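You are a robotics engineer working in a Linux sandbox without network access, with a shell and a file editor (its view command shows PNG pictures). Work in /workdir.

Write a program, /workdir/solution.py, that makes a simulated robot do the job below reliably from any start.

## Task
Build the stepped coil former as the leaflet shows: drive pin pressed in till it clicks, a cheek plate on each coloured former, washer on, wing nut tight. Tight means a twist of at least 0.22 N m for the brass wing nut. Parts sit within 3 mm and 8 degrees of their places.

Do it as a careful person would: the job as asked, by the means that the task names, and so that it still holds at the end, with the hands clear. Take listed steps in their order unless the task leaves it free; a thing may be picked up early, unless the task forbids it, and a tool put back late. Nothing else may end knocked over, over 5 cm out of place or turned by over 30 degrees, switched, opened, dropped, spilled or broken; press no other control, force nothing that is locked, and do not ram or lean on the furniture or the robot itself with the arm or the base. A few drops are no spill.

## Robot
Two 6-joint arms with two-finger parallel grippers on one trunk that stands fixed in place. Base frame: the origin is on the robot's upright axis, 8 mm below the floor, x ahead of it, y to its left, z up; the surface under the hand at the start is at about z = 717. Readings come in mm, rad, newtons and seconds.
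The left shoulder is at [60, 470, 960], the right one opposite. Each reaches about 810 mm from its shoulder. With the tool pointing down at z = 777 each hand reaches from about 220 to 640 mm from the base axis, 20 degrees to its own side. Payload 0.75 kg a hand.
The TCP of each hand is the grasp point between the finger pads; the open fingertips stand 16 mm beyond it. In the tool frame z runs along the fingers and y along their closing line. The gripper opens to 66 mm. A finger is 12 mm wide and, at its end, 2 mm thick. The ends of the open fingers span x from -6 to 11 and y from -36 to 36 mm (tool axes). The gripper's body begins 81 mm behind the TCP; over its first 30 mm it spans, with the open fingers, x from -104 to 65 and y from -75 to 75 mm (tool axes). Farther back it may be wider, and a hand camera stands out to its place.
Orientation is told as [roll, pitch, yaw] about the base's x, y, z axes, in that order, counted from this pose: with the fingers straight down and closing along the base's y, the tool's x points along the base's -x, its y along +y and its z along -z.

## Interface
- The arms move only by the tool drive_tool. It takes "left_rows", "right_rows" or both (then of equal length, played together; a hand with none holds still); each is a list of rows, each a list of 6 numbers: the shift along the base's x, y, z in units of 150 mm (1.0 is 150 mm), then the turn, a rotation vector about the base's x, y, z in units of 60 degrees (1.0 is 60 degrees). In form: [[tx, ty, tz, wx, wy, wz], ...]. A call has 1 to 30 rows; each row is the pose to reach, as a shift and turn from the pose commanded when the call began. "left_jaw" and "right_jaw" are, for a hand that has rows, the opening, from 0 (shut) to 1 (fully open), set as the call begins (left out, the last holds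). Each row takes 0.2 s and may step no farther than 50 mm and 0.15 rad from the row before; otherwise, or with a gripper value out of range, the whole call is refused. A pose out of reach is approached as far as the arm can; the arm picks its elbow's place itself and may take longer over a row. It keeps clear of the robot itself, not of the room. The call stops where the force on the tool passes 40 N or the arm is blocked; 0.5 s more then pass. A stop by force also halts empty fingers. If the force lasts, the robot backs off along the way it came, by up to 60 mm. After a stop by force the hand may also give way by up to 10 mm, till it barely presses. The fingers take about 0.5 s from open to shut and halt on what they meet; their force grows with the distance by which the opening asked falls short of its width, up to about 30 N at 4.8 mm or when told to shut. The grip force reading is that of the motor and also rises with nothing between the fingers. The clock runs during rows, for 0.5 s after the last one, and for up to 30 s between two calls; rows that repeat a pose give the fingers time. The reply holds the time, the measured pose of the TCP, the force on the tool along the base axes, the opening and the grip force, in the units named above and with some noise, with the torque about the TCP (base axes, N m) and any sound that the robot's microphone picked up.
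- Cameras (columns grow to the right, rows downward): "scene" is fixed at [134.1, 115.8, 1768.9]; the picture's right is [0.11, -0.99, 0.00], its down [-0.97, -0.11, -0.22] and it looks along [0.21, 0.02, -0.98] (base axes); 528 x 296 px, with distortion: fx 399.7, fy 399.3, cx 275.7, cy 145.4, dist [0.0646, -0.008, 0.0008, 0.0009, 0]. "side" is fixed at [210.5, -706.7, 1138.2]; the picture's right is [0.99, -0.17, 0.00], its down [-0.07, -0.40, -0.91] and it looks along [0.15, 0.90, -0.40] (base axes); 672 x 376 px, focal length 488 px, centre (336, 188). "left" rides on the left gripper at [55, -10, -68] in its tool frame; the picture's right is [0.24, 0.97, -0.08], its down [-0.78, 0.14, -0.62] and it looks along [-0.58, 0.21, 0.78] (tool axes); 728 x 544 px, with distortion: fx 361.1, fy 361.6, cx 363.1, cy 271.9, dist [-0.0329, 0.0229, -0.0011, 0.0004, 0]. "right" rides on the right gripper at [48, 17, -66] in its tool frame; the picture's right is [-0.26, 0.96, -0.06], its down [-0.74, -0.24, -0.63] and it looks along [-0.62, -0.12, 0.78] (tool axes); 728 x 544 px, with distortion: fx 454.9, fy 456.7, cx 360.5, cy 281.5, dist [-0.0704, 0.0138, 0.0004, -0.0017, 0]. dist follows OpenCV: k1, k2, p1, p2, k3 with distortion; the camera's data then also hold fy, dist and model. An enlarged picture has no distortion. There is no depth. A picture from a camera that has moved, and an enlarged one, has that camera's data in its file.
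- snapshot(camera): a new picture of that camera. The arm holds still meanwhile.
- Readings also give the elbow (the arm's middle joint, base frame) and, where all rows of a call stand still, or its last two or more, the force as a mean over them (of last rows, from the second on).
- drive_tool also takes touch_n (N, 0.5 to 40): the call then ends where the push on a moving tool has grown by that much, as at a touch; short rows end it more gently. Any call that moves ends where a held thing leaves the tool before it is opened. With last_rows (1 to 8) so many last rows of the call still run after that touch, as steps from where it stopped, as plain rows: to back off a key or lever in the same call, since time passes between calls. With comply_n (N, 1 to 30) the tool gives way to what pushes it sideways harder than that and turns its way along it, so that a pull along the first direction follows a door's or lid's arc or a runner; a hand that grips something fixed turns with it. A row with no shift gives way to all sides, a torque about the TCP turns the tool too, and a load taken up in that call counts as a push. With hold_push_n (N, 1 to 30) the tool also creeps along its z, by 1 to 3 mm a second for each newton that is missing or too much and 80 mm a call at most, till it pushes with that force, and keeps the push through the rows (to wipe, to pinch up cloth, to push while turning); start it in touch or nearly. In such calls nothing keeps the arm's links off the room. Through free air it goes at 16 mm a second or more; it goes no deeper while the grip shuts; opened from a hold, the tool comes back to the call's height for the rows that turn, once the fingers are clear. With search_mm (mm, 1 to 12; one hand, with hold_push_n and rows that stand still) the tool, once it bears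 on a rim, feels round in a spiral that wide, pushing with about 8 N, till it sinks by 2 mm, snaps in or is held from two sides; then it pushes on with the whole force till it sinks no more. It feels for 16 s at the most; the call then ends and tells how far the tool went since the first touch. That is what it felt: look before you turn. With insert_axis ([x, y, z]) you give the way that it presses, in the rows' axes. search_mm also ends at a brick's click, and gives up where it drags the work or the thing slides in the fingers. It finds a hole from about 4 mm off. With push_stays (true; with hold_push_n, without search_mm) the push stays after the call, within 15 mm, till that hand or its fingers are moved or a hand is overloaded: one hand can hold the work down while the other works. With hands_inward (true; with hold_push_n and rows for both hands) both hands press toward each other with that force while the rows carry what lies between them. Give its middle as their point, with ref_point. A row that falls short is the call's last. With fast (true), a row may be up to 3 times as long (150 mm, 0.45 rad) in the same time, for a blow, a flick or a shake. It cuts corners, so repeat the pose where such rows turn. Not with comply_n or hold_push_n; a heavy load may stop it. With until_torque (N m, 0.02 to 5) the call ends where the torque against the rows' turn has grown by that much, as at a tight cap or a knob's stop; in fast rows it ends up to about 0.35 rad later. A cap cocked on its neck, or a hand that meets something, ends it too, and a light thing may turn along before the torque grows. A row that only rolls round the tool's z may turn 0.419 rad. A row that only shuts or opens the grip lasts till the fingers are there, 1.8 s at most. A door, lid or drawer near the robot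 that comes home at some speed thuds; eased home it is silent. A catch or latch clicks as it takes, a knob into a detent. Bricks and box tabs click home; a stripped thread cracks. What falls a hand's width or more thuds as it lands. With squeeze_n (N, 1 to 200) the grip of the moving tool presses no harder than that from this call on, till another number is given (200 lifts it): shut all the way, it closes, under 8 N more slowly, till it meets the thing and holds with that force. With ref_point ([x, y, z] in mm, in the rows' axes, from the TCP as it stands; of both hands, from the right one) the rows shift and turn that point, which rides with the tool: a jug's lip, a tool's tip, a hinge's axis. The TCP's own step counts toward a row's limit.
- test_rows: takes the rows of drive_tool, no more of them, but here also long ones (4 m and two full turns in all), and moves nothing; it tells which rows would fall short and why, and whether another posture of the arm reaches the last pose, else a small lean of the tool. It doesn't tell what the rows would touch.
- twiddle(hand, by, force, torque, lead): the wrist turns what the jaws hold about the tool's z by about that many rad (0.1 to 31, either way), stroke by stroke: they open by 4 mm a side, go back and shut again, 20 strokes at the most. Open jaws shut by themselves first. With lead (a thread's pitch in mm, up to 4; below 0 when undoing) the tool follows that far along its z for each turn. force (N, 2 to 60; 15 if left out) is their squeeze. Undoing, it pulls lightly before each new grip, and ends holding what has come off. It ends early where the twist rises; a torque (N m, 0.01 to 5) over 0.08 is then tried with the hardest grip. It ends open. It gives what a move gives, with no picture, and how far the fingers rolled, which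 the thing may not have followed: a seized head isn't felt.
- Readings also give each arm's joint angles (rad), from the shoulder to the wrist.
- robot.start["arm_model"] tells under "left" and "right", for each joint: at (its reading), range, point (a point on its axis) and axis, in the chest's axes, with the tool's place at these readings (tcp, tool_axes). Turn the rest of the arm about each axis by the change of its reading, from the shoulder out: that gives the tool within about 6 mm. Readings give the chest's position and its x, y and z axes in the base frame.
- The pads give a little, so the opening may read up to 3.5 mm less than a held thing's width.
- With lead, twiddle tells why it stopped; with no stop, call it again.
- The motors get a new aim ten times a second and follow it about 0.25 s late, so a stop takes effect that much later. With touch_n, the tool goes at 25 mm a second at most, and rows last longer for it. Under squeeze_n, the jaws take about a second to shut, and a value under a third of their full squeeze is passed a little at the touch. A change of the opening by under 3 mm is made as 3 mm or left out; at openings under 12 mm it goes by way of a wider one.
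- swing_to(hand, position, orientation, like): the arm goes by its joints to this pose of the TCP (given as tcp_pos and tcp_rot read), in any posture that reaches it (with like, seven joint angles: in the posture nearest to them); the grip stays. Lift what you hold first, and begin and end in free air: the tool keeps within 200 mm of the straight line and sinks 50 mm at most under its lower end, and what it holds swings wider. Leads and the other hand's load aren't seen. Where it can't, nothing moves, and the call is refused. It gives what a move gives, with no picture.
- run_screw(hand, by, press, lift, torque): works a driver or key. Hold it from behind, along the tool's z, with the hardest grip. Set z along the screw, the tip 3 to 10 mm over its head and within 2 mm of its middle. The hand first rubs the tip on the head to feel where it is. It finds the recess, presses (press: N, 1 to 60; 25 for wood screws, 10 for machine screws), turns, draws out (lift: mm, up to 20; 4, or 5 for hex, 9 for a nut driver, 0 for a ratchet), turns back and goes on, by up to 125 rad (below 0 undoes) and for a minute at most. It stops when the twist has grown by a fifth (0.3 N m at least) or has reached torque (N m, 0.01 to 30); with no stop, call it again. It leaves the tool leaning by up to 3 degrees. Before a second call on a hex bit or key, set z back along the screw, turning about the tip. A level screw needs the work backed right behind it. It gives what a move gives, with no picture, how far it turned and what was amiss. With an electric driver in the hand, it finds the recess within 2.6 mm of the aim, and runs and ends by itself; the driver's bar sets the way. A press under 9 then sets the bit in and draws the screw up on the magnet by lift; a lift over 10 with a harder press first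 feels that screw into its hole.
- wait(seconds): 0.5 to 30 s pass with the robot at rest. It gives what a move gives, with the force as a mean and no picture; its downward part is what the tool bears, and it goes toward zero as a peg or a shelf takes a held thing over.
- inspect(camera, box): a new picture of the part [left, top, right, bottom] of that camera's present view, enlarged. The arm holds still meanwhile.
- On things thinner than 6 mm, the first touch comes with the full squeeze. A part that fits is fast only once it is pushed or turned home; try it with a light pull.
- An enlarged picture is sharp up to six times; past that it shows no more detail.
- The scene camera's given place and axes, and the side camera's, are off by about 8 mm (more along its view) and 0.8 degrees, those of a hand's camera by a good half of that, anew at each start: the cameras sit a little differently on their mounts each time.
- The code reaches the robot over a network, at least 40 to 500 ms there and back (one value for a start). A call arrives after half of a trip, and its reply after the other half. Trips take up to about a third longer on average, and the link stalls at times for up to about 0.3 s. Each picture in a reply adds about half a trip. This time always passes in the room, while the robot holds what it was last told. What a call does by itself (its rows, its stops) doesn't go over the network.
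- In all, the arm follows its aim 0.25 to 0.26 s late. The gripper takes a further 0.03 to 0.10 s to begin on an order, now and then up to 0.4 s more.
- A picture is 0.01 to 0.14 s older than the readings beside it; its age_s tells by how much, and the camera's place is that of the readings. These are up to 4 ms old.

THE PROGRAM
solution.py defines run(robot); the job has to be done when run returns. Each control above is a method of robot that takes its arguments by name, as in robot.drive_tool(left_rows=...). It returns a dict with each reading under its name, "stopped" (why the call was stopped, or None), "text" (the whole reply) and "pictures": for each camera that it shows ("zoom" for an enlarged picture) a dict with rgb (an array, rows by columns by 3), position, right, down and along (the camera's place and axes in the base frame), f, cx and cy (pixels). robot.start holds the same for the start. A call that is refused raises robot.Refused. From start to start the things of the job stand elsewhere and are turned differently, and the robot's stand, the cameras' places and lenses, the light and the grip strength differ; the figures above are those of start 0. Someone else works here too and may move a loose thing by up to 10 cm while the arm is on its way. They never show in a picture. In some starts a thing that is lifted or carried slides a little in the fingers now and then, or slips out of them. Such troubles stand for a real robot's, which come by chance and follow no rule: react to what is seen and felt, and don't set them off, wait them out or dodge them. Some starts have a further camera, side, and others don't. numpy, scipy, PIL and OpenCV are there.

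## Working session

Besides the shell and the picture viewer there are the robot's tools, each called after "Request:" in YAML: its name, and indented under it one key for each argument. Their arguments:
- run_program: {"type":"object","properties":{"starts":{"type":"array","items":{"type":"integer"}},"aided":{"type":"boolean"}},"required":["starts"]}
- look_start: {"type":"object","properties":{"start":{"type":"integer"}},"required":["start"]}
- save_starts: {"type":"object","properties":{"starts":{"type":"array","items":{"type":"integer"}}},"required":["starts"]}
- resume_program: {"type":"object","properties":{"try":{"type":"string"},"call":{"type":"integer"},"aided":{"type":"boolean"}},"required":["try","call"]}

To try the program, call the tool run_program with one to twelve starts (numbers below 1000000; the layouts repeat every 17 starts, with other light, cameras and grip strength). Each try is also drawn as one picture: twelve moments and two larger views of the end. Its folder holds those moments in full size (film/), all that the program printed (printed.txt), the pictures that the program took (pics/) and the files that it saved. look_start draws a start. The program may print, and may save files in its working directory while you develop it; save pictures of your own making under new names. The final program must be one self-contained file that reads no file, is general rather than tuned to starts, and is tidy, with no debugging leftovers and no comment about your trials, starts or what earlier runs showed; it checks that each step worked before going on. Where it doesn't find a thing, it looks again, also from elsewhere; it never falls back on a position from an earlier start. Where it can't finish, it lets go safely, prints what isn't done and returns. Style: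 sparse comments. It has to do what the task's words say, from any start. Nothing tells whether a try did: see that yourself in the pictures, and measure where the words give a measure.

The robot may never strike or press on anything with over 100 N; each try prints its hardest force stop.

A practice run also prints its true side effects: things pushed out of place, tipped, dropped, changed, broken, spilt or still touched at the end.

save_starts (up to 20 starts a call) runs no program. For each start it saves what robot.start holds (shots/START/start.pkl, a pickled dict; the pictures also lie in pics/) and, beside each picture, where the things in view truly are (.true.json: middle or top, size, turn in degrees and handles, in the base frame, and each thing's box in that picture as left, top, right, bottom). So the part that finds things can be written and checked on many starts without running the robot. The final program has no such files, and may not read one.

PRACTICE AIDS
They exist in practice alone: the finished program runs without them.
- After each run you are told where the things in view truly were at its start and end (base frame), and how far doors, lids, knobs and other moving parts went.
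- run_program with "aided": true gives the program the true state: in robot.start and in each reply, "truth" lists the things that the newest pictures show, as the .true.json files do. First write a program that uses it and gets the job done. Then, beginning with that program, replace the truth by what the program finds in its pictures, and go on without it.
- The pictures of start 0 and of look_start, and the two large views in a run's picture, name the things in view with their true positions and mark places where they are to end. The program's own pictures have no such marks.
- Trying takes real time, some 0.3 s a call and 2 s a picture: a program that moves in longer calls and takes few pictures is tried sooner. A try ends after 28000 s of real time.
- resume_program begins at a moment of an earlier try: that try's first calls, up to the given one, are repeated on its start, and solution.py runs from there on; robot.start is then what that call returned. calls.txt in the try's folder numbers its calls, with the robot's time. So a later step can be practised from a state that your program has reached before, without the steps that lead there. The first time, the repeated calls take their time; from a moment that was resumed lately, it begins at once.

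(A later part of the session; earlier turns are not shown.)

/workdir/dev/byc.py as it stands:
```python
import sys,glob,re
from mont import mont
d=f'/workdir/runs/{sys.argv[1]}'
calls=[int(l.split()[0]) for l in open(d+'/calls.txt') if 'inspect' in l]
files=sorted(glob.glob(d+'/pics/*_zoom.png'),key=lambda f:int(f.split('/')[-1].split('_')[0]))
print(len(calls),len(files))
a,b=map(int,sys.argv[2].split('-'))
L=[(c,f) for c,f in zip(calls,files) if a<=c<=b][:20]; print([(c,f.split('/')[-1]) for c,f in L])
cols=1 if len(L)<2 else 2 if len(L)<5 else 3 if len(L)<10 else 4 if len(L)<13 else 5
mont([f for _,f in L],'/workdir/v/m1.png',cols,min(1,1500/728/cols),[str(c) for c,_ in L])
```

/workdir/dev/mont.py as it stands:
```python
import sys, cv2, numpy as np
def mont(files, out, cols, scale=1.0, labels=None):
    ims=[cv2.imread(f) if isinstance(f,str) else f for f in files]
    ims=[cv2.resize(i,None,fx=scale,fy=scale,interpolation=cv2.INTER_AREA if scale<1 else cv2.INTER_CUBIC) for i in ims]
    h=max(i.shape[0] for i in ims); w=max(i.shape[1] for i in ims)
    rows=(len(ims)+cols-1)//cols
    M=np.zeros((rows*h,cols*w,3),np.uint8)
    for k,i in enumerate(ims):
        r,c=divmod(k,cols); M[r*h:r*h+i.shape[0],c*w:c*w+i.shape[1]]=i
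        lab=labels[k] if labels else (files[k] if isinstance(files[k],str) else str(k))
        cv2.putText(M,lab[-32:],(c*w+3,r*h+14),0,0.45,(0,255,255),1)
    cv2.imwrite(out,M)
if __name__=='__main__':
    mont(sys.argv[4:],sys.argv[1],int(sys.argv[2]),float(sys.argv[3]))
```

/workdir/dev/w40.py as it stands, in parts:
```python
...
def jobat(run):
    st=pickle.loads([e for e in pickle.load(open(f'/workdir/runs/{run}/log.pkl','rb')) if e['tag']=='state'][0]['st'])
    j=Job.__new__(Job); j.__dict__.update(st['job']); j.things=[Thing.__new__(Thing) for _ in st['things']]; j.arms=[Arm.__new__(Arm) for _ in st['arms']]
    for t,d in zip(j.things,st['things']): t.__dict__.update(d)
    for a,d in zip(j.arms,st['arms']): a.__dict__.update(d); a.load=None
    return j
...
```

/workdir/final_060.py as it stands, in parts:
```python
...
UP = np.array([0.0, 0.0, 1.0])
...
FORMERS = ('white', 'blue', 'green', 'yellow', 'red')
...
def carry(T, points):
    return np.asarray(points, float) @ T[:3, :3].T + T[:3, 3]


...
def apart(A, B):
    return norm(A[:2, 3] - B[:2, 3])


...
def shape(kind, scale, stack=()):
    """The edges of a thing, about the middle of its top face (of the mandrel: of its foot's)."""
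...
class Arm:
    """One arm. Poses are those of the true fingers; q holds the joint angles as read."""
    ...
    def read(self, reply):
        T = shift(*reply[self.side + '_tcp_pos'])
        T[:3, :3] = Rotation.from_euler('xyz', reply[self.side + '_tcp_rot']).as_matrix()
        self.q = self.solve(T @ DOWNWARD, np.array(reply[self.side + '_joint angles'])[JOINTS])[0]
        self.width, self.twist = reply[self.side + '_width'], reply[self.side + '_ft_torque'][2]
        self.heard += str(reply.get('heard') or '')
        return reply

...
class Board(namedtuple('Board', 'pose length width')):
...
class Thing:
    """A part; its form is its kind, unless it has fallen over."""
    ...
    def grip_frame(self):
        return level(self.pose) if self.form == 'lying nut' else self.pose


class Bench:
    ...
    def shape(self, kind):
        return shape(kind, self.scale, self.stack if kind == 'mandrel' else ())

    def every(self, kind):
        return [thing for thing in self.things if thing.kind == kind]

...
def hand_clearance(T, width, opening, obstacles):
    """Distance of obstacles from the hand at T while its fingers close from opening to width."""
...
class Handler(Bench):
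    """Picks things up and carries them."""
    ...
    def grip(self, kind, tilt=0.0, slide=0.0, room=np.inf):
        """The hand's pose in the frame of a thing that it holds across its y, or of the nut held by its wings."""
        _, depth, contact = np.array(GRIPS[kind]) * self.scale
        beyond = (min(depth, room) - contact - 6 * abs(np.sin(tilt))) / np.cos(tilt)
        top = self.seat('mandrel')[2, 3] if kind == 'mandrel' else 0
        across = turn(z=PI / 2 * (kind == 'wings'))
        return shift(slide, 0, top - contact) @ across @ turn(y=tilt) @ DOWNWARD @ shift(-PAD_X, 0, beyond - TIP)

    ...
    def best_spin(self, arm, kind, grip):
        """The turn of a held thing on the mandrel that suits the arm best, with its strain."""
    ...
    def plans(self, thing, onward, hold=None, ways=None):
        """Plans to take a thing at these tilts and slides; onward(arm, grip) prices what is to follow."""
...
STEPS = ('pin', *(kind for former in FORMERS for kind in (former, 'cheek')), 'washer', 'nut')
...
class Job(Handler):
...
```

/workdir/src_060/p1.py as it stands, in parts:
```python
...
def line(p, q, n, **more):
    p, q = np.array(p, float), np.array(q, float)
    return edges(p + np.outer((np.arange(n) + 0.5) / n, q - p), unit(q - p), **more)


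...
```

```bash
cd /workdir && cat > dev/w41.py <<'E'
import glob,pickle,re
exec(open('/workdir/final_060.py').read())
np.set_printoptions(precision=2,suppress=True)
def load(d):
    S=[e for e in pickle.load(open(d+'/log.pkl','rb')) if e['tag']=='state']
    if not S: return None
    st=pickle.loads(S[0]['st'])
    if st['tag']!='survey': return None
    job=Job.__new__(Job); job.__dict__.update(st['job'])
    job.things=[Thing.__new__(Thing) for _ in st['things']]; job.arms=[Arm.__new__(Arm) for _ in st['arms']]
    for t,x in zip(job.things,st['things']): t.form=x['kind']; t.__dict__.update(x)
    for a,x in zip(job.arms,st['arms']): a.__dict__.update(x); a.load=None
    job.boards=[Board(*b) for b in st['boards']]
    return job
old=Handler.obstacles
def new(self,but):
    P=[old(self,but)]
    for t in self.things:
        if t.kind=='block' and t.known:
            own=self.shape('block').lines[:,:3]; P+=[carry(t.pose,own-z*UP) for z in (6,12,18)]
    return np.vstack(P)
Handler.free_way=lambda *a,**k: True
done=set()
for d in sorted(glob.glob('/workdir/runs/0[3-5]*_start*'),reverse=True):
    k=int(d.split('start')[1])%17
    if k in done or not glob.glob(d+'/log.pkl'): continue
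    try: j=load(d)
    except Exception as e: continue
    if j is None: continue
    done.add(k); b=j.every('block')
    if not b or not b[0].known: print(k,'no block'); continue
    for t in list(j.things):
        if t.kind not in (*FORMERS,'nut') or not t.known or apart(t.pose,b[0].pose)>75: continue
        keep=j.things
        j.things=[x for x in keep if x.kind not in STEPS or STEPS.index(x.kind)>=STEPS.index(t.kind)]
        out=[]
        for f in (old,new):
            Handler.obstacles=f
            def onward(arm,grip):
                c=j.best_spin(arm,t.kind,grip)[0]; return min(c,3)
            p=min(j.plans(t,onward),key=lambda p:p.cost); T=t.grip_frame()@p.spin@p.grip
            out.append(f"cost {p.cost:.1f} {p.arm.side} tilt {-np.arcsin(p.grip[0,2]):.2f} spare {p.opening-p.width:.0f} clear {hand_clearance(T,p.width,p.opening,new(j,t)):.1f}")
        j.things=keep
        print(k,t.kind,f"{apart(t.pose,b[0].pose):.0f}",out[0],'' if out[0]==out[1] else '-> '+out[1],flush=True)
E
timeout 550 python3 dev/w41.py
```

```text
1 blue 60 cost 2.4 right tilt 0.25 spare 14 clear 29.9 
16 nut 33 cost 4.5 right tilt -0.50 spare 7 clear 1.3 
13 yellow 69 cost 3.4 right tilt -0.00 spare 14 clear 22.8 
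10 yellow 33 cost 6.5 right tilt 0.25 spare 14 clear 0.9 -> cost 6.8 right tilt 0.25 spare 14 clear 0.9
10 nut 65 cost 1.6 left tilt -0.25 spare 14 clear 33.1 
9 yellow 61 cost 3.4 right tilt -0.00 spare 14 clear 21.4 
9 nut 52 cost 3.4 right tilt -0.00 spare 14 clear 8.7 
2 green 57 cost 3.4 right tilt -0.00 spare 14 clear 5.9 
2 yellow 66 cost 3.4 right tilt -0.00 spare 14 clear 34.8 
2 nut 35 cost 3.8 right tilt -0.00 spare 14 clear 5.4 
15 yellow 61 cost 3.4 right tilt -0.00 spare 14 clear 22.4 
15 nut 40 cost 3.4 right tilt -0.00 spare 14 clear 8.6 
14 green 62 cost 4.4 right tilt -0.00 spare 14 clear 10.2 
14 nut 62 cost 3.8 right tilt -0.00 spare 14 clear 19.7 
8 red 32 cost 8.1 right tilt 0.50 spare 14 clear -1.3 -> cost 8.3 right tilt 0.50 spare 7 clear 0.3
8 nut 56 cost 2.2 left tilt -0.25 spare 14 clear 16.9 
3 nut 62 cost 3.0 right tilt -0.50 spare 14 clear 9.2 
12 yellow 49 cost 1.3 right tilt -0.00 spare 14 clear 13.8 
11 nut 53 cost 3.4 right tilt -0.00 spare 14 clear 25.2 
7 yellow 58 cost 3.4 right tilt -0.00 spare 14 clear 16.5 
7 nut 69 cost 3.0 right tilt -0.50 spare 14 clear 36.7 
0 yellow 71 cost 3.5 right tilt -0.00 spare 14 clear 22.5 
0 green 50 cost 3.1 left tilt -0.50 spare 14 clear 5.1 
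0 nut 60 cost 2.9 left tilt -0.50 spare 14 clear 21.0 
4 yellow 59 cost 3.4 right tilt -0.00 spare 14 clear 16.2 
4 nut 64 cost 3.4 right tilt -0.00 spare 14 clear 21.2 
```

Request:
run_program:
  starts: [77,78,79,80,81,82,83]

```text
start 77: the program ran to its end; ended at 1505 s after 804 calls; force stops 0; side effects: none; picture: runs/062_start77/film.png
truly, at the start (base frame, mm): mandrel foot middle [435.0, 139.0, 764.0], turned 73.0 degrees; white former middle [429.0, -15.0, 717.0], turned -117.0 degrees; brown cheek plate middle [459.0, 524.0, 721.0], turned -12.0 degrees; blue former middle [318.0, 35.0, 717.0], turned -25.0 degrees; brown cheek plate middle [442.0, 442.0, 721.0], turned -12.0 degrees; green former middle [302.0, -44.0, 717.0], turned -13.0 degrees; brown cheek plate middle [425.0, 360.0, 721.0], turned -12.0 degrees; yellow former middle [346.0, -204.0, 717.0], turned 83.0 degrees; brown cheek plate middle [346.0, 548.0, 721.0], turned -12.0 degrees; red former middle [389.0, -91.0, 717.0], turned 96.0 degrees; brown cheek plate middle [329.0, 463.0, 721.0], turned 168.0 degrees; wide washer middle [309.0, 380.0, 721.0], turned -87.0 degrees; drive pin middle [292.0, -139.0, 757.0], turned 37.0 degrees; brass wing nut middle [259.0, -156.0, 722.0], turned 62.0 degrees; former board middle [353.0, -73.0, 718.0], turned -98.0 degrees; cheek board middle [385.0, 454.0, 711.0], turned -102.0 degrees
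truly, at the end (base frame, mm): mandrel foot middle [435.0, 139.0, 764.0], turned 73.0 degrees; white former middle [435.0, 139.0, 738.0], turned 72.0 degrees; brown cheek plate middle [434.0, 139.0, 793.0], turned -108.0 degrees; blue former middle [435.0, 139.0, 754.0], turned -108.0 degrees; brown cheek plate middle [435.0, 139.0, 762.0], turned -108.0 degrees; green former middle [435.0, 139.0, 769.0], turned 72.0 degrees; brown cheek plate middle [435.0, 139.0, 746.0], turned -108.0 degrees; yellow former middle [435.0, 139.0, 785.0], turned -108.0 degrees; brown cheek plate middle [435.0, 139.0, 808.0], turned -108.0 degrees; red former middle [435.0, 139.0, 801.0], turned -108.0 degrees; brown cheek plate middle [434.0, 138.0, 777.0], turned 72.0 degrees; wide washer middle [435.0, 138.0, 812.0], turned -100.0 degrees; drive pin middle [440.0, 157.0, 765.0], turned -47.0 degrees; brass wing nut middle [435.0, 139.0, 824.0], turned 150.0 degrees; cheek board middle [385.0, 454.0, 711.0], turned -102.0 degrees; copper wire middle [675.0, 514.0, 711.0]

start 78: the program ran to its end; ended at 1733 s after 874 calls; force stops 1, the hardest at 46 N; side effects: none; picture: runs/062_start78/film.png
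truly, at the start (base frame, mm): mandrel foot middle [343.0, 194.0, 761.0], turned 127.0 degrees; white former middle [300.0, 43.0, 715.0], turned -175.0 degrees; brown cheek plate middle [360.0, 573.0, 720.0], turned -2.0 degrees; blue former middle [405.0, 39.0, 715.0], turned 145.0 degrees; brown cheek plate middle [357.0, 485.0, 720.0], turned -2.0 degrees; green former middle [342.0, -31.0, 715.0], turned 143.0 degrees; brown cheek plate middle [354.0, 398.0, 720.0], turned -2.0 degrees; yellow former middle [354.0, -125.0, 715.0], turned -75.0 degrees; brown cheek plate middle [232.0, 577.0, 720.0], turned -2.0 degrees; red former middle [406.0, -91.0, 715.0], turned -159.0 degrees; brown cheek plate middle [229.0, 495.0, 720.0], turned 173.0 degrees; wide washer middle [227.0, 402.0, 720.0], turned -111.0 degrees; drive pin middle [323.0, -147.0, 754.0], turned 40.0 degrees; brass wing nut middle [260.0, -98.0, 719.0], turned 119.0 degrees; former board middle [351.0, -38.0, 715.0], turned -91.0 degrees; coil former leaflet middle [682.0, 204.0, 835.0], turned -84.0 degrees
truly, at the end (base frame, mm): mandrel foot middle [343.0, 194.0, 761.0], turned 127.0 degrees; white former middle [342.0, 194.0, 736.0], turned 127.0 degrees; brown cheek plate middle [343.0, 194.0, 789.0], turned -53.0 degrees; blue former middle [343.0, 194.0, 751.0], turned 127.0 degrees; brown cheek plate middle [343.0, 194.0, 759.0], turned -53.0 degrees; green former middle [343.0, 194.0, 766.0], turned -53.0 degrees; brown cheek plate middle [343.0, 195.0, 743.0], turned -53.0 degrees; yellow former middle [343.0, 194.0, 782.0], turned 127.0 degrees; brown cheek plate middle [343.0, 194.0, 804.0], turned -53.0 degrees; red former middle [343.0, 194.0, 797.0], turned 127.0 degrees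; brown cheek plate middle [342.0, 195.0, 774.0], turned 127.0 degrees; wide washer middle [343.0, 195.0, 808.0], turned -154.0 degrees; drive pin middle [331.0, 210.0, 762.0], turned -13.0 degrees; brass wing nut middle [343.0, 194.0, 820.0], turned -143.0 degrees; cheek board middle [293.0, 487.0, 710.0], turned -92.0 degrees; copper wire middle [560.0, 628.0, 709.0]

start 79: the program ran to its end; ended at 2084 s after 919 calls; force stops 0; side effects: none; picture: runs/062_start79/film.png
truly, at the start (base frame, mm): mandrel foot middle [448.0, 113.0, 778.0], turned -85.0 degrees; white former middle [321.0, -18.0, 731.0], turned -37.0 degrees; brown cheek plate middle [452.0, 461.0, 735.0], turned -9.0 degrees; blue former middle [296.0, -71.0, 731.0], turned 150.0 degrees; brown cheek plate middle [437.0, 367.0, 735.0], turned -9.0 degrees; green former middle [417.0, -15.0, 731.0], turned 150.0 degrees; brown cheek plate middle [423.0, 273.0, 735.0], turned -9.0 degrees; yellow former middle [419.0, -82.0, 731.0], turned 113.0 degrees; brown cheek plate middle [330.0, 479.0, 735.0], turned -9.0 degrees; red former middle [326.0, -250.0, 728.0], turned -72.0 degrees; brown cheek plate middle [315.0, 385.0, 735.0], turned -9.0 degrees; wide washer middle [301.0, 291.0, 734.0], turned -101.0 degrees; drive pin middle [283.0, -191.0, 771.0], turned -14.0 degrees; brass wing nut middle [332.0, -137.0, 736.0], turned -143.0 degrees; former board middle [350.0, -103.0, 732.0], turned -104.0 degrees; cheek board middle [376.0, 376.0, 725.0], turned -99.0 degrees
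truly, at the end (base frame, mm): mandrel foot middle [376.0, 103.0, 778.0], turned -66.0 degrees; white former middle [376.0, 103.0, 752.0], turned -65.0 degrees; brown cheek plate middle [376.0, 103.0, 807.0], turned -66.0 degrees; blue former middle [376.0, 103.0, 768.0], turned 114.0 degrees; brown cheek plate middle [376.0, 103.0, 776.0], turned -66.0 degrees; green former middle [376.0, 103.0, 783.0], turned -66.0 degrees; brown cheek plate middle [376.0, 104.0, 760.0], turned -66.0 degrees; yellow former middle [376.0, 103.0, 799.0], turned 115.0 degrees; brown cheek plate middle [375.0, 103.0, 822.0], turned -65.0 degrees; red former middle [376.0, 104.0, 814.0], turned 114.0 degrees; brown cheek plate middle [376.0, 103.0, 791.0], turned -65.0 degrees; wide washer middle [375.0, 104.0, 825.0], turned -107.0 degrees; drive pin middle [384.0, 86.0, 779.0], turned -130.0 degrees; brass wing nut middle [376.0, 103.0, 837.0], turned 117.0 degrees; cheek board middle [377.0, 376.0, 725.0], turned -99.0 degrees; copper wire middle [654.0, 510.0, 726.0]

start 80: the program ran to its end; ended at 1407 s after 771 calls; force stops 0; side effects: none; picture: runs/062_start80/film.png
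truly, at the start (base frame, mm): mandrel foot middle [393.0, -32.0, 768.0], turned 160.0 degrees; white former middle [257.0, -185.0, 722.0], turned 176.0 degrees; brown cheek plate middle [438.0, 310.0, 727.0], turned -6.0 degrees; blue former middle [361.0, -333.0, 722.0], turned 6.0 degrees; brown cheek plate middle [428.0, 217.0, 727.0], turned -6.0 degrees; green former middle [356.0, -200.0, 722.0], turned -88.0 degrees; brown cheek plate middle [419.0, 125.0, 727.0], turned -6.0 degrees; yellow former middle [307.0, -390.0, 722.0], turned 174.0 degrees; brown cheek plate middle [303.0, 320.0, 727.0], turned -173.0 degrees; red former middle [390.0, -266.0, 722.0], turned 179.0 degrees; brown cheek plate middle [300.0, 233.0, 727.0], turned 176.0 degrees; wide washer middle [287.0, 139.0, 727.0], turned 66.0 degrees; drive pin middle [254.0, -350.0, 761.0], turned 163.0 degrees; brass wing nut middle [225.0, -355.0, 727.0], turned 146.0 degrees; former board middle [309.0, -272.0, 723.0], turned -94.0 degrees; cheek board middle [363.0, 224.0, 717.0], turned -96.0 degrees
truly, at the end (base frame, mm): mandrel foot middle [338.0, 4.0, 768.0], turned 141.0 degrees; white former middle [338.0, 5.0, 743.0], turned -39.0 degrees; brown cheek plate middle [338.0, 4.0, 810.0], turned -41.0 degrees; blue former middle [338.0, 5.0, 758.0], turned 141.0 degrees; brown cheek plate middle [338.0, 5.0, 765.0], turned -39.0 degrees; green former middle [338.0, 4.0, 773.0], turned -39.0 degrees; brown cheek plate middle [338.0, 4.0, 750.0], turned -39.0 degrees; yellow former middle [338.0, 5.0, 788.0], turned 141.0 degrees; brown cheek plate middle [338.0, 4.0, 795.0], turned 141.0 degrees; red former middle [338.0, 5.0, 803.0], turned 141.0 degrees; brown cheek plate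 middle [338.0, 4.0, 780.0], turned 141.0 degrees; wide washer middle [339.0, 4.0, 814.0], turned 65.0 degrees; drive pin middle [324.0, 16.0, 768.0], turned 94.0 degrees; brass wing nut middle [338.0, 4.0, 826.0], turned 129.0 degrees; former board middle [309.0, -272.0, 723.0], turned -94.0 degrees; cheek board middle [357.0, 197.0, 725.0], turned -101.0 degrees

start 81: the program ran to its end; ended at 1584 s after 775 calls; force stops 0; side effects: none; picture: runs/062_start81/film.png
truly, at the start (base frame, mm): mandrel foot middle [371.0, 163.0, 775.0], turned 122.0 degrees; white former middle [327.0, 18.0, 728.0], turned -153.0 degrees; brown cheek plate middle [339.0, 535.0, 732.0], turned 5.0 degrees; blue former middle [449.0, 24.0, 728.0], turned -180.0 degrees; brown cheek plate middle [346.0, 450.0, 732.0], turned 5.0 degrees; green former middle [399.0, -210.0, 725.0], turned -161.0 degrees; brown cheek plate middle [353.0, 366.0, 732.0], turned 5.0 degrees; yellow former middle [412.0, -137.0, 728.0], turned 107.0 degrees; brown cheek plate middle [224.0, 527.0, 732.0], turned 12.0 degrees; red former middle [410.0, -78.0, 728.0], turned 179.0 degrees; brown cheek plate middle [231.0, 440.0, 732.0], turned -10.0 degrees; wide washer middle [233.0, 356.0, 732.0], turned -95.0 degrees; drive pin middle [339.0, -171.0, 768.0], turned -96.0 degrees; brass wing nut middle [330.0, -66.0, 733.0], turned 79.0 degrees; former board middle [373.0, -61.0, 729.0], turned -91.0 degrees; cheek board middle [286.0, 446.0, 723.0], turned -85.0 degrees
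truly, at the end (base frame, mm): mandrel foot middle [296.0, 153.0, 775.0], turned 144.0 degrees; white former middle [296.0, 154.0, 750.0], turned 144.0 degrees; brown cheek plate middle [297.0, 153.0, 819.0], turned -35.0 degrees; blue former middle [296.0, 154.0, 765.0], turned 145.0 degrees; brown cheek plate middle [296.0, 154.0, 788.0], turned -35.0 degrees; green former middle [296.0, 154.0, 780.0], turned 145.0 degrees; brown cheek plate middle [296.0, 154.0, 757.0], turned -36.0 degrees; yellow former middle [296.0, 154.0, 796.0], turned -35.0 degrees; brown cheek plate middle [296.0, 154.0, 803.0], turned -35.0 degrees; red former middle [297.0, 153.0, 811.0], turned 145.0 degrees; brown cheek plate middle [296.0, 154.0, 773.0], turned -35.0 degrees; wide washer middle [296.0, 153.0, 822.0], turned -92.0 degrees; drive pin middle [281.0, 165.0, 776.0], turned 49.0 degrees; brass wing nut middle [296.0, 153.0, 834.0], turned 87.0 degrees; cheek board middle [286.0, 446.0, 723.0], turned -85.0 degrees; copper wire middle [584.0, 590.0, 723.0]

start 82: the program ran to its end; ended at 1897 s after 858 calls; force stops 0; side effects: none; picture: runs/062_start82/film.png
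truly, at the start (base frame, mm): mandrel foot middle [340.0, 129.0, 762.0], turned 4.0 degrees; white former middle [361.0, -6.0, 716.0], turned 139.0 degrees; brown cheek plate middle [357.0, 493.0, 721.0], turned 2.0 degrees; blue former middle [260.0, -25.0, 716.0], turned 55.0 degrees; brown cheek plate middle [360.0, 405.0, 721.0], turned 2.0 degrees; green former middle [287.0, -240.0, 714.0], turned 81.0 degrees; brown cheek plate middle [364.0, 316.0, 721.0], turned 2.0 degrees; yellow former middle [356.0, -238.0, 709.0], turned -175.0 degrees; brown cheek plate middle [241.0, 489.0, 721.0], turned -18.0 degrees; red former middle [346.0, -72.0, 716.0], turned -171.0 degrees; brown cheek plate middle [241.0, 402.0, 721.0], turned 167.0 degrees; wide washer middle [243.0, 312.0, 720.0], turned 73.0 degrees; drive pin middle [293.0, -194.0, 754.0], turned -105.0 degrees; brass wing nut middle [236.0, -197.0, 721.0], turned 82.0 degrees; former board middle [319.0, -97.0, 717.0], turned -88.0 degrees; cheek board middle [300.0, 403.0, 711.0], turned -88.0 degrees
truly, at the end (base frame, mm): mandrel foot middle [284.0, 82.0, 762.0], turned -5.0 degrees; white former middle [285.0, 82.0, 737.0], turned 175.0 degrees; brown cheek plate middle [284.0, 82.0, 803.0], turned -7.0 degrees; blue former middle [284.0, 82.0, 752.0], turned 174.0 degrees; brown cheek plate middle [284.0, 82.0, 774.0], turned -6.0 degrees; green former middle [284.0, 82.0, 766.0], turned -6.0 degrees; brown cheek plate middle [284.0, 82.0, 744.0], turned -5.0 degrees; yellow former middle [284.0, 82.0, 781.0], turned 174.0 degrees; brown cheek plate middle [284.0, 82.0, 788.0], turned -6.0 degrees; red former middle [284.0, 82.0, 796.0], turned 174.0 degrees; brown cheek plate middle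 [284.0, 82.0, 759.0], turned 174.0 degrees; wide washer middle [284.0, 82.0, 806.0], turned 50.0 degrees; drive pin middle [303.0, 80.0, 762.0], turned 89.0 degrees; brass wing nut middle [284.0, 82.0, 818.0], turned -168.0 degrees; cheek board middle [299.0, 402.0, 711.0], turned -88.0 degrees; copper wire middle [570.0, 544.0, 712.0]

start 83: the program ran to its end; ended at 1675 s after 828 calls; force stops 0; side effects: none; picture: runs/062_start83/film.png
truly, at the start (base frame, mm): mandrel foot middle [471.0, 150.0, 775.0], turned -22.0 degrees; white former middle [303.0, 21.0, 726.0], turned -48.0 degrees; brown cheek plate middle [413.0, 533.0, 731.0], turned 0.0 degrees; blue former middle [426.0, 4.0, 726.0], turned -92.0 degrees; brown cheek plate middle [413.0, 444.0, 731.0], turned 0.0 degrees; green former middle [310.0, -69.0, 726.0], turned -54.0 degrees; brown cheek plate middle [413.0, 355.0, 731.0], turned 0.0 degrees; yellow former middle [380.0, -123.0, 726.0], turned -154.0 degrees; brown cheek plate middle [289.0, 536.0, 731.0], turned -168.0 degrees; red former middle [411.0, -67.0, 726.0], turned 142.0 degrees; brown cheek plate middle [289.0, 443.0, 731.0], turned 15.0 degrees; wide washer middle [284.0, 355.0, 731.0], turned -94.0 degrees; drive pin middle [327.0, -153.0, 767.0], turned -134.0 degrees; brass wing nut middle [358.0, -179.0, 731.0], turned 0.0 degrees; former board middle [358.0, -66.0, 727.0], turned -91.0 degrees; cheek board middle [350.0, 444.0, 721.0], turned -90.0 degrees
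truly, at the end (base frame, mm): mandrel foot middle [471.0, 150.0, 775.0], turned -22.0 degrees; white former middle [470.0, 150.0, 748.0], turned -22.0 degrees; brown cheek plate middle [470.0, 150.0, 804.0], turned -22.0 degrees; blue former middle [470.0, 150.0, 764.0], turned -23.0 degrees; brown cheek plate middle [471.0, 150.0, 772.0], turned -22.0 degrees; green former middle [471.0, 150.0, 780.0], turned -22.0 degrees; brown cheek plate middle [470.0, 150.0, 756.0], turned -23.0 degrees; yellow former middle [470.0, 149.0, 796.0], turned 158.0 degrees; brown cheek plate middle [471.0, 150.0, 820.0], turned 158.0 degrees; red former middle [470.0, 150.0, 812.0], turned 158.0 degrees; brown cheek plate middle [470.0, 149.0, 788.0], turned -22.0 degrees; wide washer middle [471.0, 149.0, 823.0], turned -115.0 degrees; drive pin middle [489.0, 142.0, 776.0], turned 153.0 degrees; brass wing nut middle [471.0, 150.0, 836.0], turned -131.0 degrees; cheek board middle [350.0, 444.0, 721.0], turned -90.0 degrees; copper wire middle [625.0, 569.0, 721.0]
```

View /workdir/runs/062_start80/film.png

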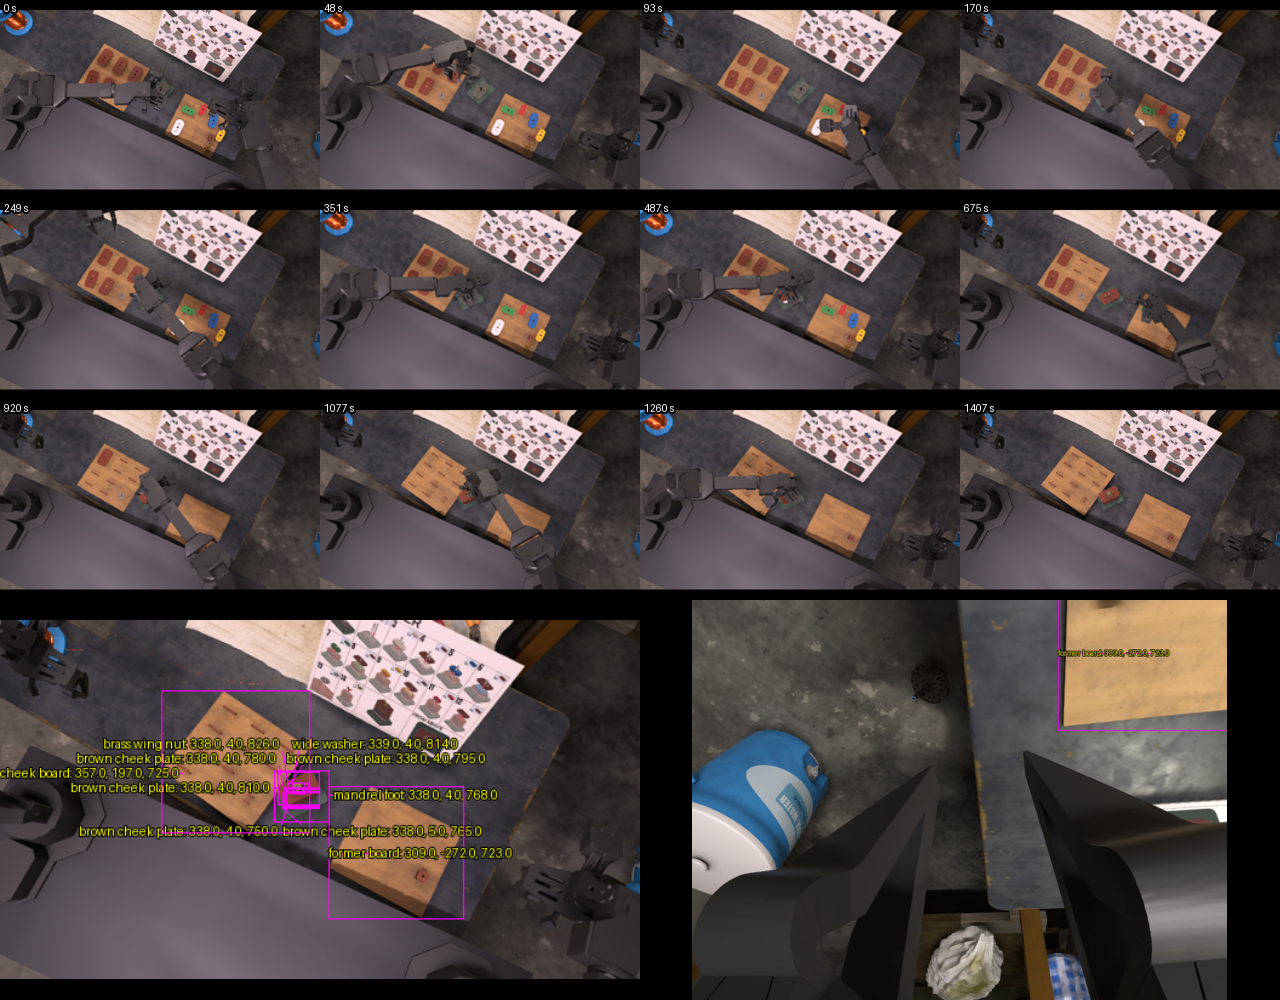

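```bash
cd /workdir && cat > dev/cams.py <<'E'
import glob,json,sys,os
os.chdir('/workdir/runs/'+sys.argv[1]); a,b=map(int,sys.argv[2].split('-'))
calls=[int(l.split()[0]) for l in open('calls.txt') if 'inspect' in l]
files=sorted(glob.glob('pics/*_zoom.json'),key=lambda f:int(f.split('/')[-1].split('_')[0]))
print(' '.join(f"{c}:{p[0]:.0f},{p[1]:.0f},{p[2]:.0f}" for c,f in zip(calls,files) if a<=c<=b for p in [json.load(open(f))['position']]))
E
python3 dev/cams.py 062_start80 470-580; echo; python3 dev/cams.py 062_start78 340-470
```

```text
472:333,-254,840 476:288,34,926 478:298,48,922 490:298,50,940 495:386,303,872 497:387,302,828 505:389,301,838 509:335,48,918 511:292,26,910 523:289,22,931 527:292,187,869 529:292,187,827 535:290,188,839 539:316,35,921 541:329,31,923 554:330,36,938 562:198,-330,884 564:199,-330,841 570:199,-331,850 574:315,-2,937 576:313,31,929 580:315,32,918

340:360,230,925 342:317,206,920 356:316,206,941 362:362,-99,877 364:360,-99,834 375:301,227,1009 377:294,190,1017 379:314,154,1018 382:328,-153,1009 384:312,-124,1007 386:325,-96,1009 392:368,-119,884 394:370,-119,840 406:331,-13,842 417:301,11,865 419:297,15,818 426:298,14,829 430:337,241,922 432:305,223,917 446:303,222,938 450:316,560,865 452:315,563,821 459:316,563,835 463:350,246,917 465:307,222,911
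```

```bash
cd /workdir/dev && python3 byc.py 062_start80 527-539 | cut -c1-60
```

```text
129 129
[(527, '576_zoom.png'), (529, '578_zoom.png'), (535, '584_zo
```

View /workdir/v/m1.png

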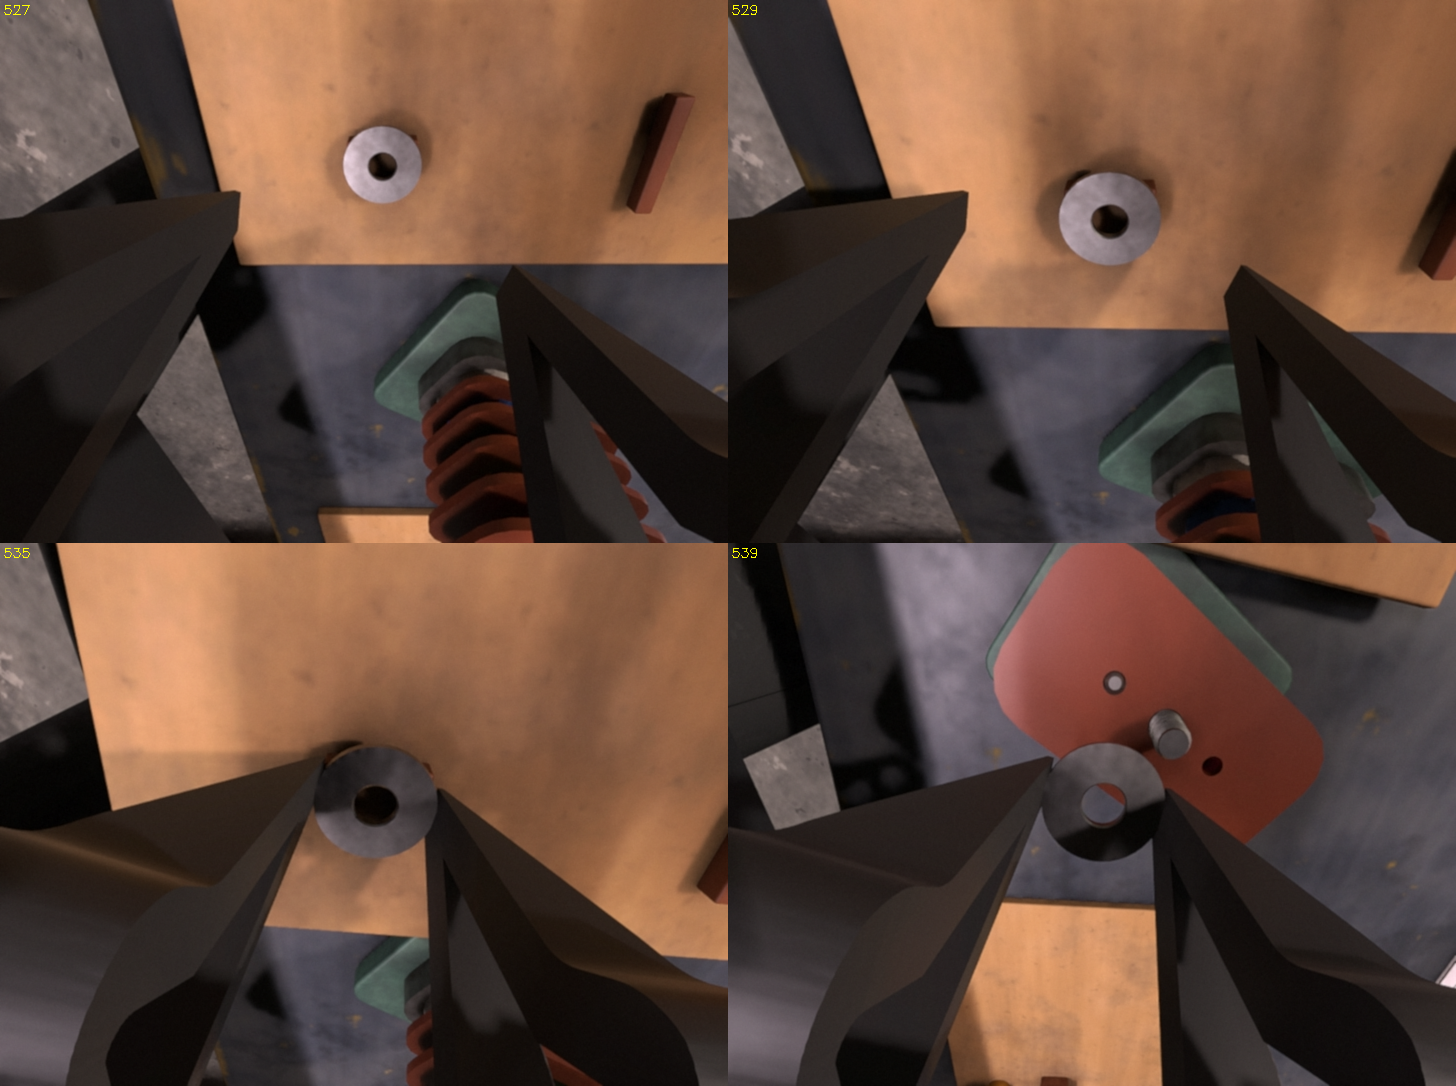

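```bash
cd /workdir && cat > dev/w42.py <<'E'
import glob,json,cv2,numpy as np
cases={'060_start67':((278,205),712,-89),'060_start57':((236,163),718,-91),'060_start75':((329,188),719,-95),'060_start56':((317,217),711,-99),'060_start54':((286,200),708,-84),'062_start79':((301,291),725,-99)}
out=[]
for run,(xy,z,yaw) in cases.items():
    d='/workdir/runs/'+run; files=sorted(glob.glob(d+'/pics/*_zoom.json'),key=lambda f:int(f.split('/')[-1].split('_')[0]))
    a=np.radians(yaw+90); g=np.arange(-40,40,1/3); X,Y=np.meshgrid(g,g)
    P=np.dstack([xy[0]+X*np.cos(a)+Y*np.sin(a),xy[1]+X*np.sin(a)-Y*np.cos(a),0*X+z+8])
    best=None
    for f in files[-22:]:
        c=json.load(open(f)); Q=(P-c['position'])@np.array([c['right'],c['down'],c['along']]).T
        u=Q[...,0]/Q[...,2]*c['f']+c['cx']; v=Q[...,1]/Q[...,2]*c['f']+c['cy']
        if Q[...,2].min()<10: continue
        im=cv2.remap(cv2.imread(f[:-4]+'png'),u.astype('f4'),v.astype('f4'),cv2.INTER_CUBIC)
        s=(im[...,2]>90).mean()+ (c['position'][2]-z)/np.linalg.norm(P[120,120]-c['position'])
        if best is None or s>best[0]: best=(s,im)
    im=best[1]; cv2.line(im,(10,230),(100,230),(255,0,255),2); out.append(im)
cv2.imwrite('/workdir/v/m2.png',np.vstack([np.hstack(out[:3]),np.hstack(out[3:])]))
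E
python3 dev/w42.py; grep -n -A22 "^class Board" src/p4.py; grep -n "spins(" src/*.py | cut -c1-140
```

```text
12:class Board(namedtuple('Board', 'pose length width')):
13-    def rim(self):
14-        return carry(self.pose, outline(self.length, self.width, 1, 0)[:, :3])
15-
16-    def distance(self, T):
17-        return outside(at(inv(self.pose) @ T), self.length, self.width, 1)
18-
19-
20-class Thing:
21-    """A part; its form is its kind, unless it has fallen over."""
22-
23-    def __init__(self, kind, pose, known=True):
24-        self.kind, self.form, self.pose, self.known = kind, kind, pose, known
25-
26-    def seen_as(self, f):
27-        self.form, self.pose, self.known = f.form or self.kind, f.pose, True
28-
29-    def grip_frame(self):
30-        return level(self.pose) if self.form == 'lying nut' else self.pose
31-
32-
33-class Bench:
34-    """Knows where things are, and looks for them."""
src/p5.py:69:    def spins(self, kind):
src/p5.py:85:        for spin in self.spins('washer' if kind == 'nut' else kind):
src/p5.py:108:            for spin in self.spins(hold) if price < np.inf else ():
src/p5.py:249:            hands = [T @ spin @ self.grip(thing.form, *BY_END) for spin in self.spins(thing.form)]
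src/p5.py:252:        grips = (spin @ self.grip(thing.form, tilt) for tilt in (0, -0.25, -0.5) for spin in self.spins(thing.form))
src/p6.py:399:        best = min(self.spins('cheek'), key=lambda spin: self.strain(arm, hand(seat, spin), 50) + spin[0, 0] / 4)
```

View /workdir/v/m2.png

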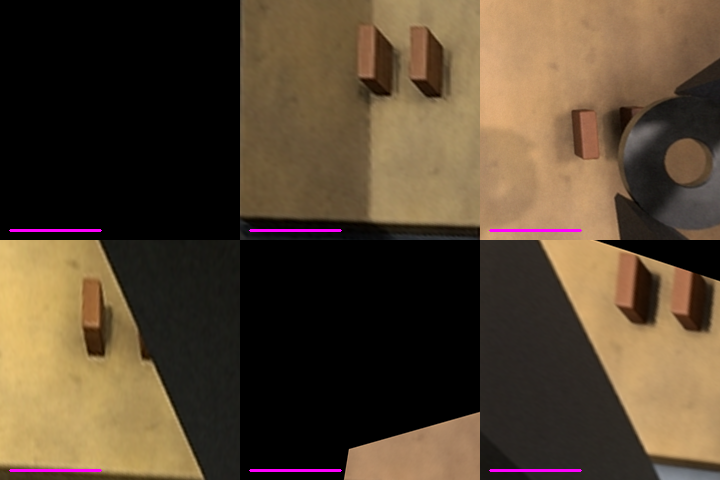

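```bash
cd /workdir && cat > dev/w43.py <<'E'
import glob,json,cv2,numpy as np,sys
W={1:(245,182,-87),3:(286,200,-84),5:(317,217,-99),6:(236,163,-91),8:(264,374,-85),16:(278,205,-89),0:(248,317,-86),2:(293,342,-98),4:(248,349,-84),7:(329,188,-95),9:(309,380,-102),10:(227,402,-92),11:(301,291,-99),12:(287,139,-96),13:(233,356,-85),14:(243,312,-88),15:(284,355,-90)}
M=np.array([[0.24,0.97,-0.08],[-0.78,0.14,-0.62],[-0.58,0.21,0.78]])
out=[]
for d in sorted(sum((glob.glob(f'/workdir/runs/{r}_*') for r in sys.argv[1:]),[])):
    s=int(d.split('start')[1]); x,y,yaw=W[s%17]
    files=sorted(glob.glob(d+'/pics/*_zoom.json'),key=lambda f:int(f.split('/')[-1].split('_')[0])); hit=None
    for f in files:
        c=json.load(open(f)); R=np.array([c['right'],c['down'],c['along']]).T@M; tcp=c['position']-R@[55,-10,-68]
        if np.hypot(tcp[0]-x,tcp[1]-y)<35 and tcp[2]<800: hit=(f,R)
    if not hit: print(s,'none'); continue
    f,R=hit; a=(np.degrees(np.arctan2(R[1,1],R[0,1]))-(yaw+90)+90)%180-90
    im=cv2.imread(f[:-4]+'png'); im=cv2.resize(im[90:390,220:540],(160,150)); cv2.putText(im,f'{s}: {a:.0f} t{np.degrees(np.arccos(-R[2,2])):.0f}',(2,14),0,.5,(255,255,255),2); out.append((abs(a),im))
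out=[im for _,im in sorted(out,key=lambda t:t[0])]; out+=[0*out[0]]*(-len(out)%6)
cv2.imwrite('/workdir/v/m2.png',np.vstack([np.hstack(out[k:k+6]) for k in range(0,len(out),6)]))
E
python3 dev/w43.py 060 062 2>/dev/null; grep -h -A12 "plan washer" runs/0[34]*/notes.txt | grep -E "width" | awk '{printf "%.1f ", $4-$3}'; echo; grep -h -A12 "plan washer" runs/0[34]*/notes.txt | grep "at grip" | sed 's/.*\[//;s/\]//' | awk '{printf "%.1f ", $3}'
```

```text
0.6 1.7 1.4 1.1 1.3 1.0 1.5 0.9 1.3 1.2 1.7 1.2 1.3 1.0 1.6 0.0 0.9 0.2 1.6 1.4 1.4 1.6 1.1 1.2 1.2 1.2 1.4 1.6 1.6 0.3 1.5 1.2 1.5 -0.8 1.5 0.2 1.6 1.3 -0.1 
-0.6 4.7 -0.3 4.1 -0.8 5.8 1.4 -0.1 -0.7 0.4 0.2 -0.2 -0.1 -0.8 0.6 1.7 -0.0 0.5 -0.8 0.9 0.1 -0.3 0.9 -0.1 1.8 -0.0 -0.4 1.1 -0.8 -0.5 0.5 0.9 1.3 1.2 -0.0 0.1 0.4 1.5 0.3 
```

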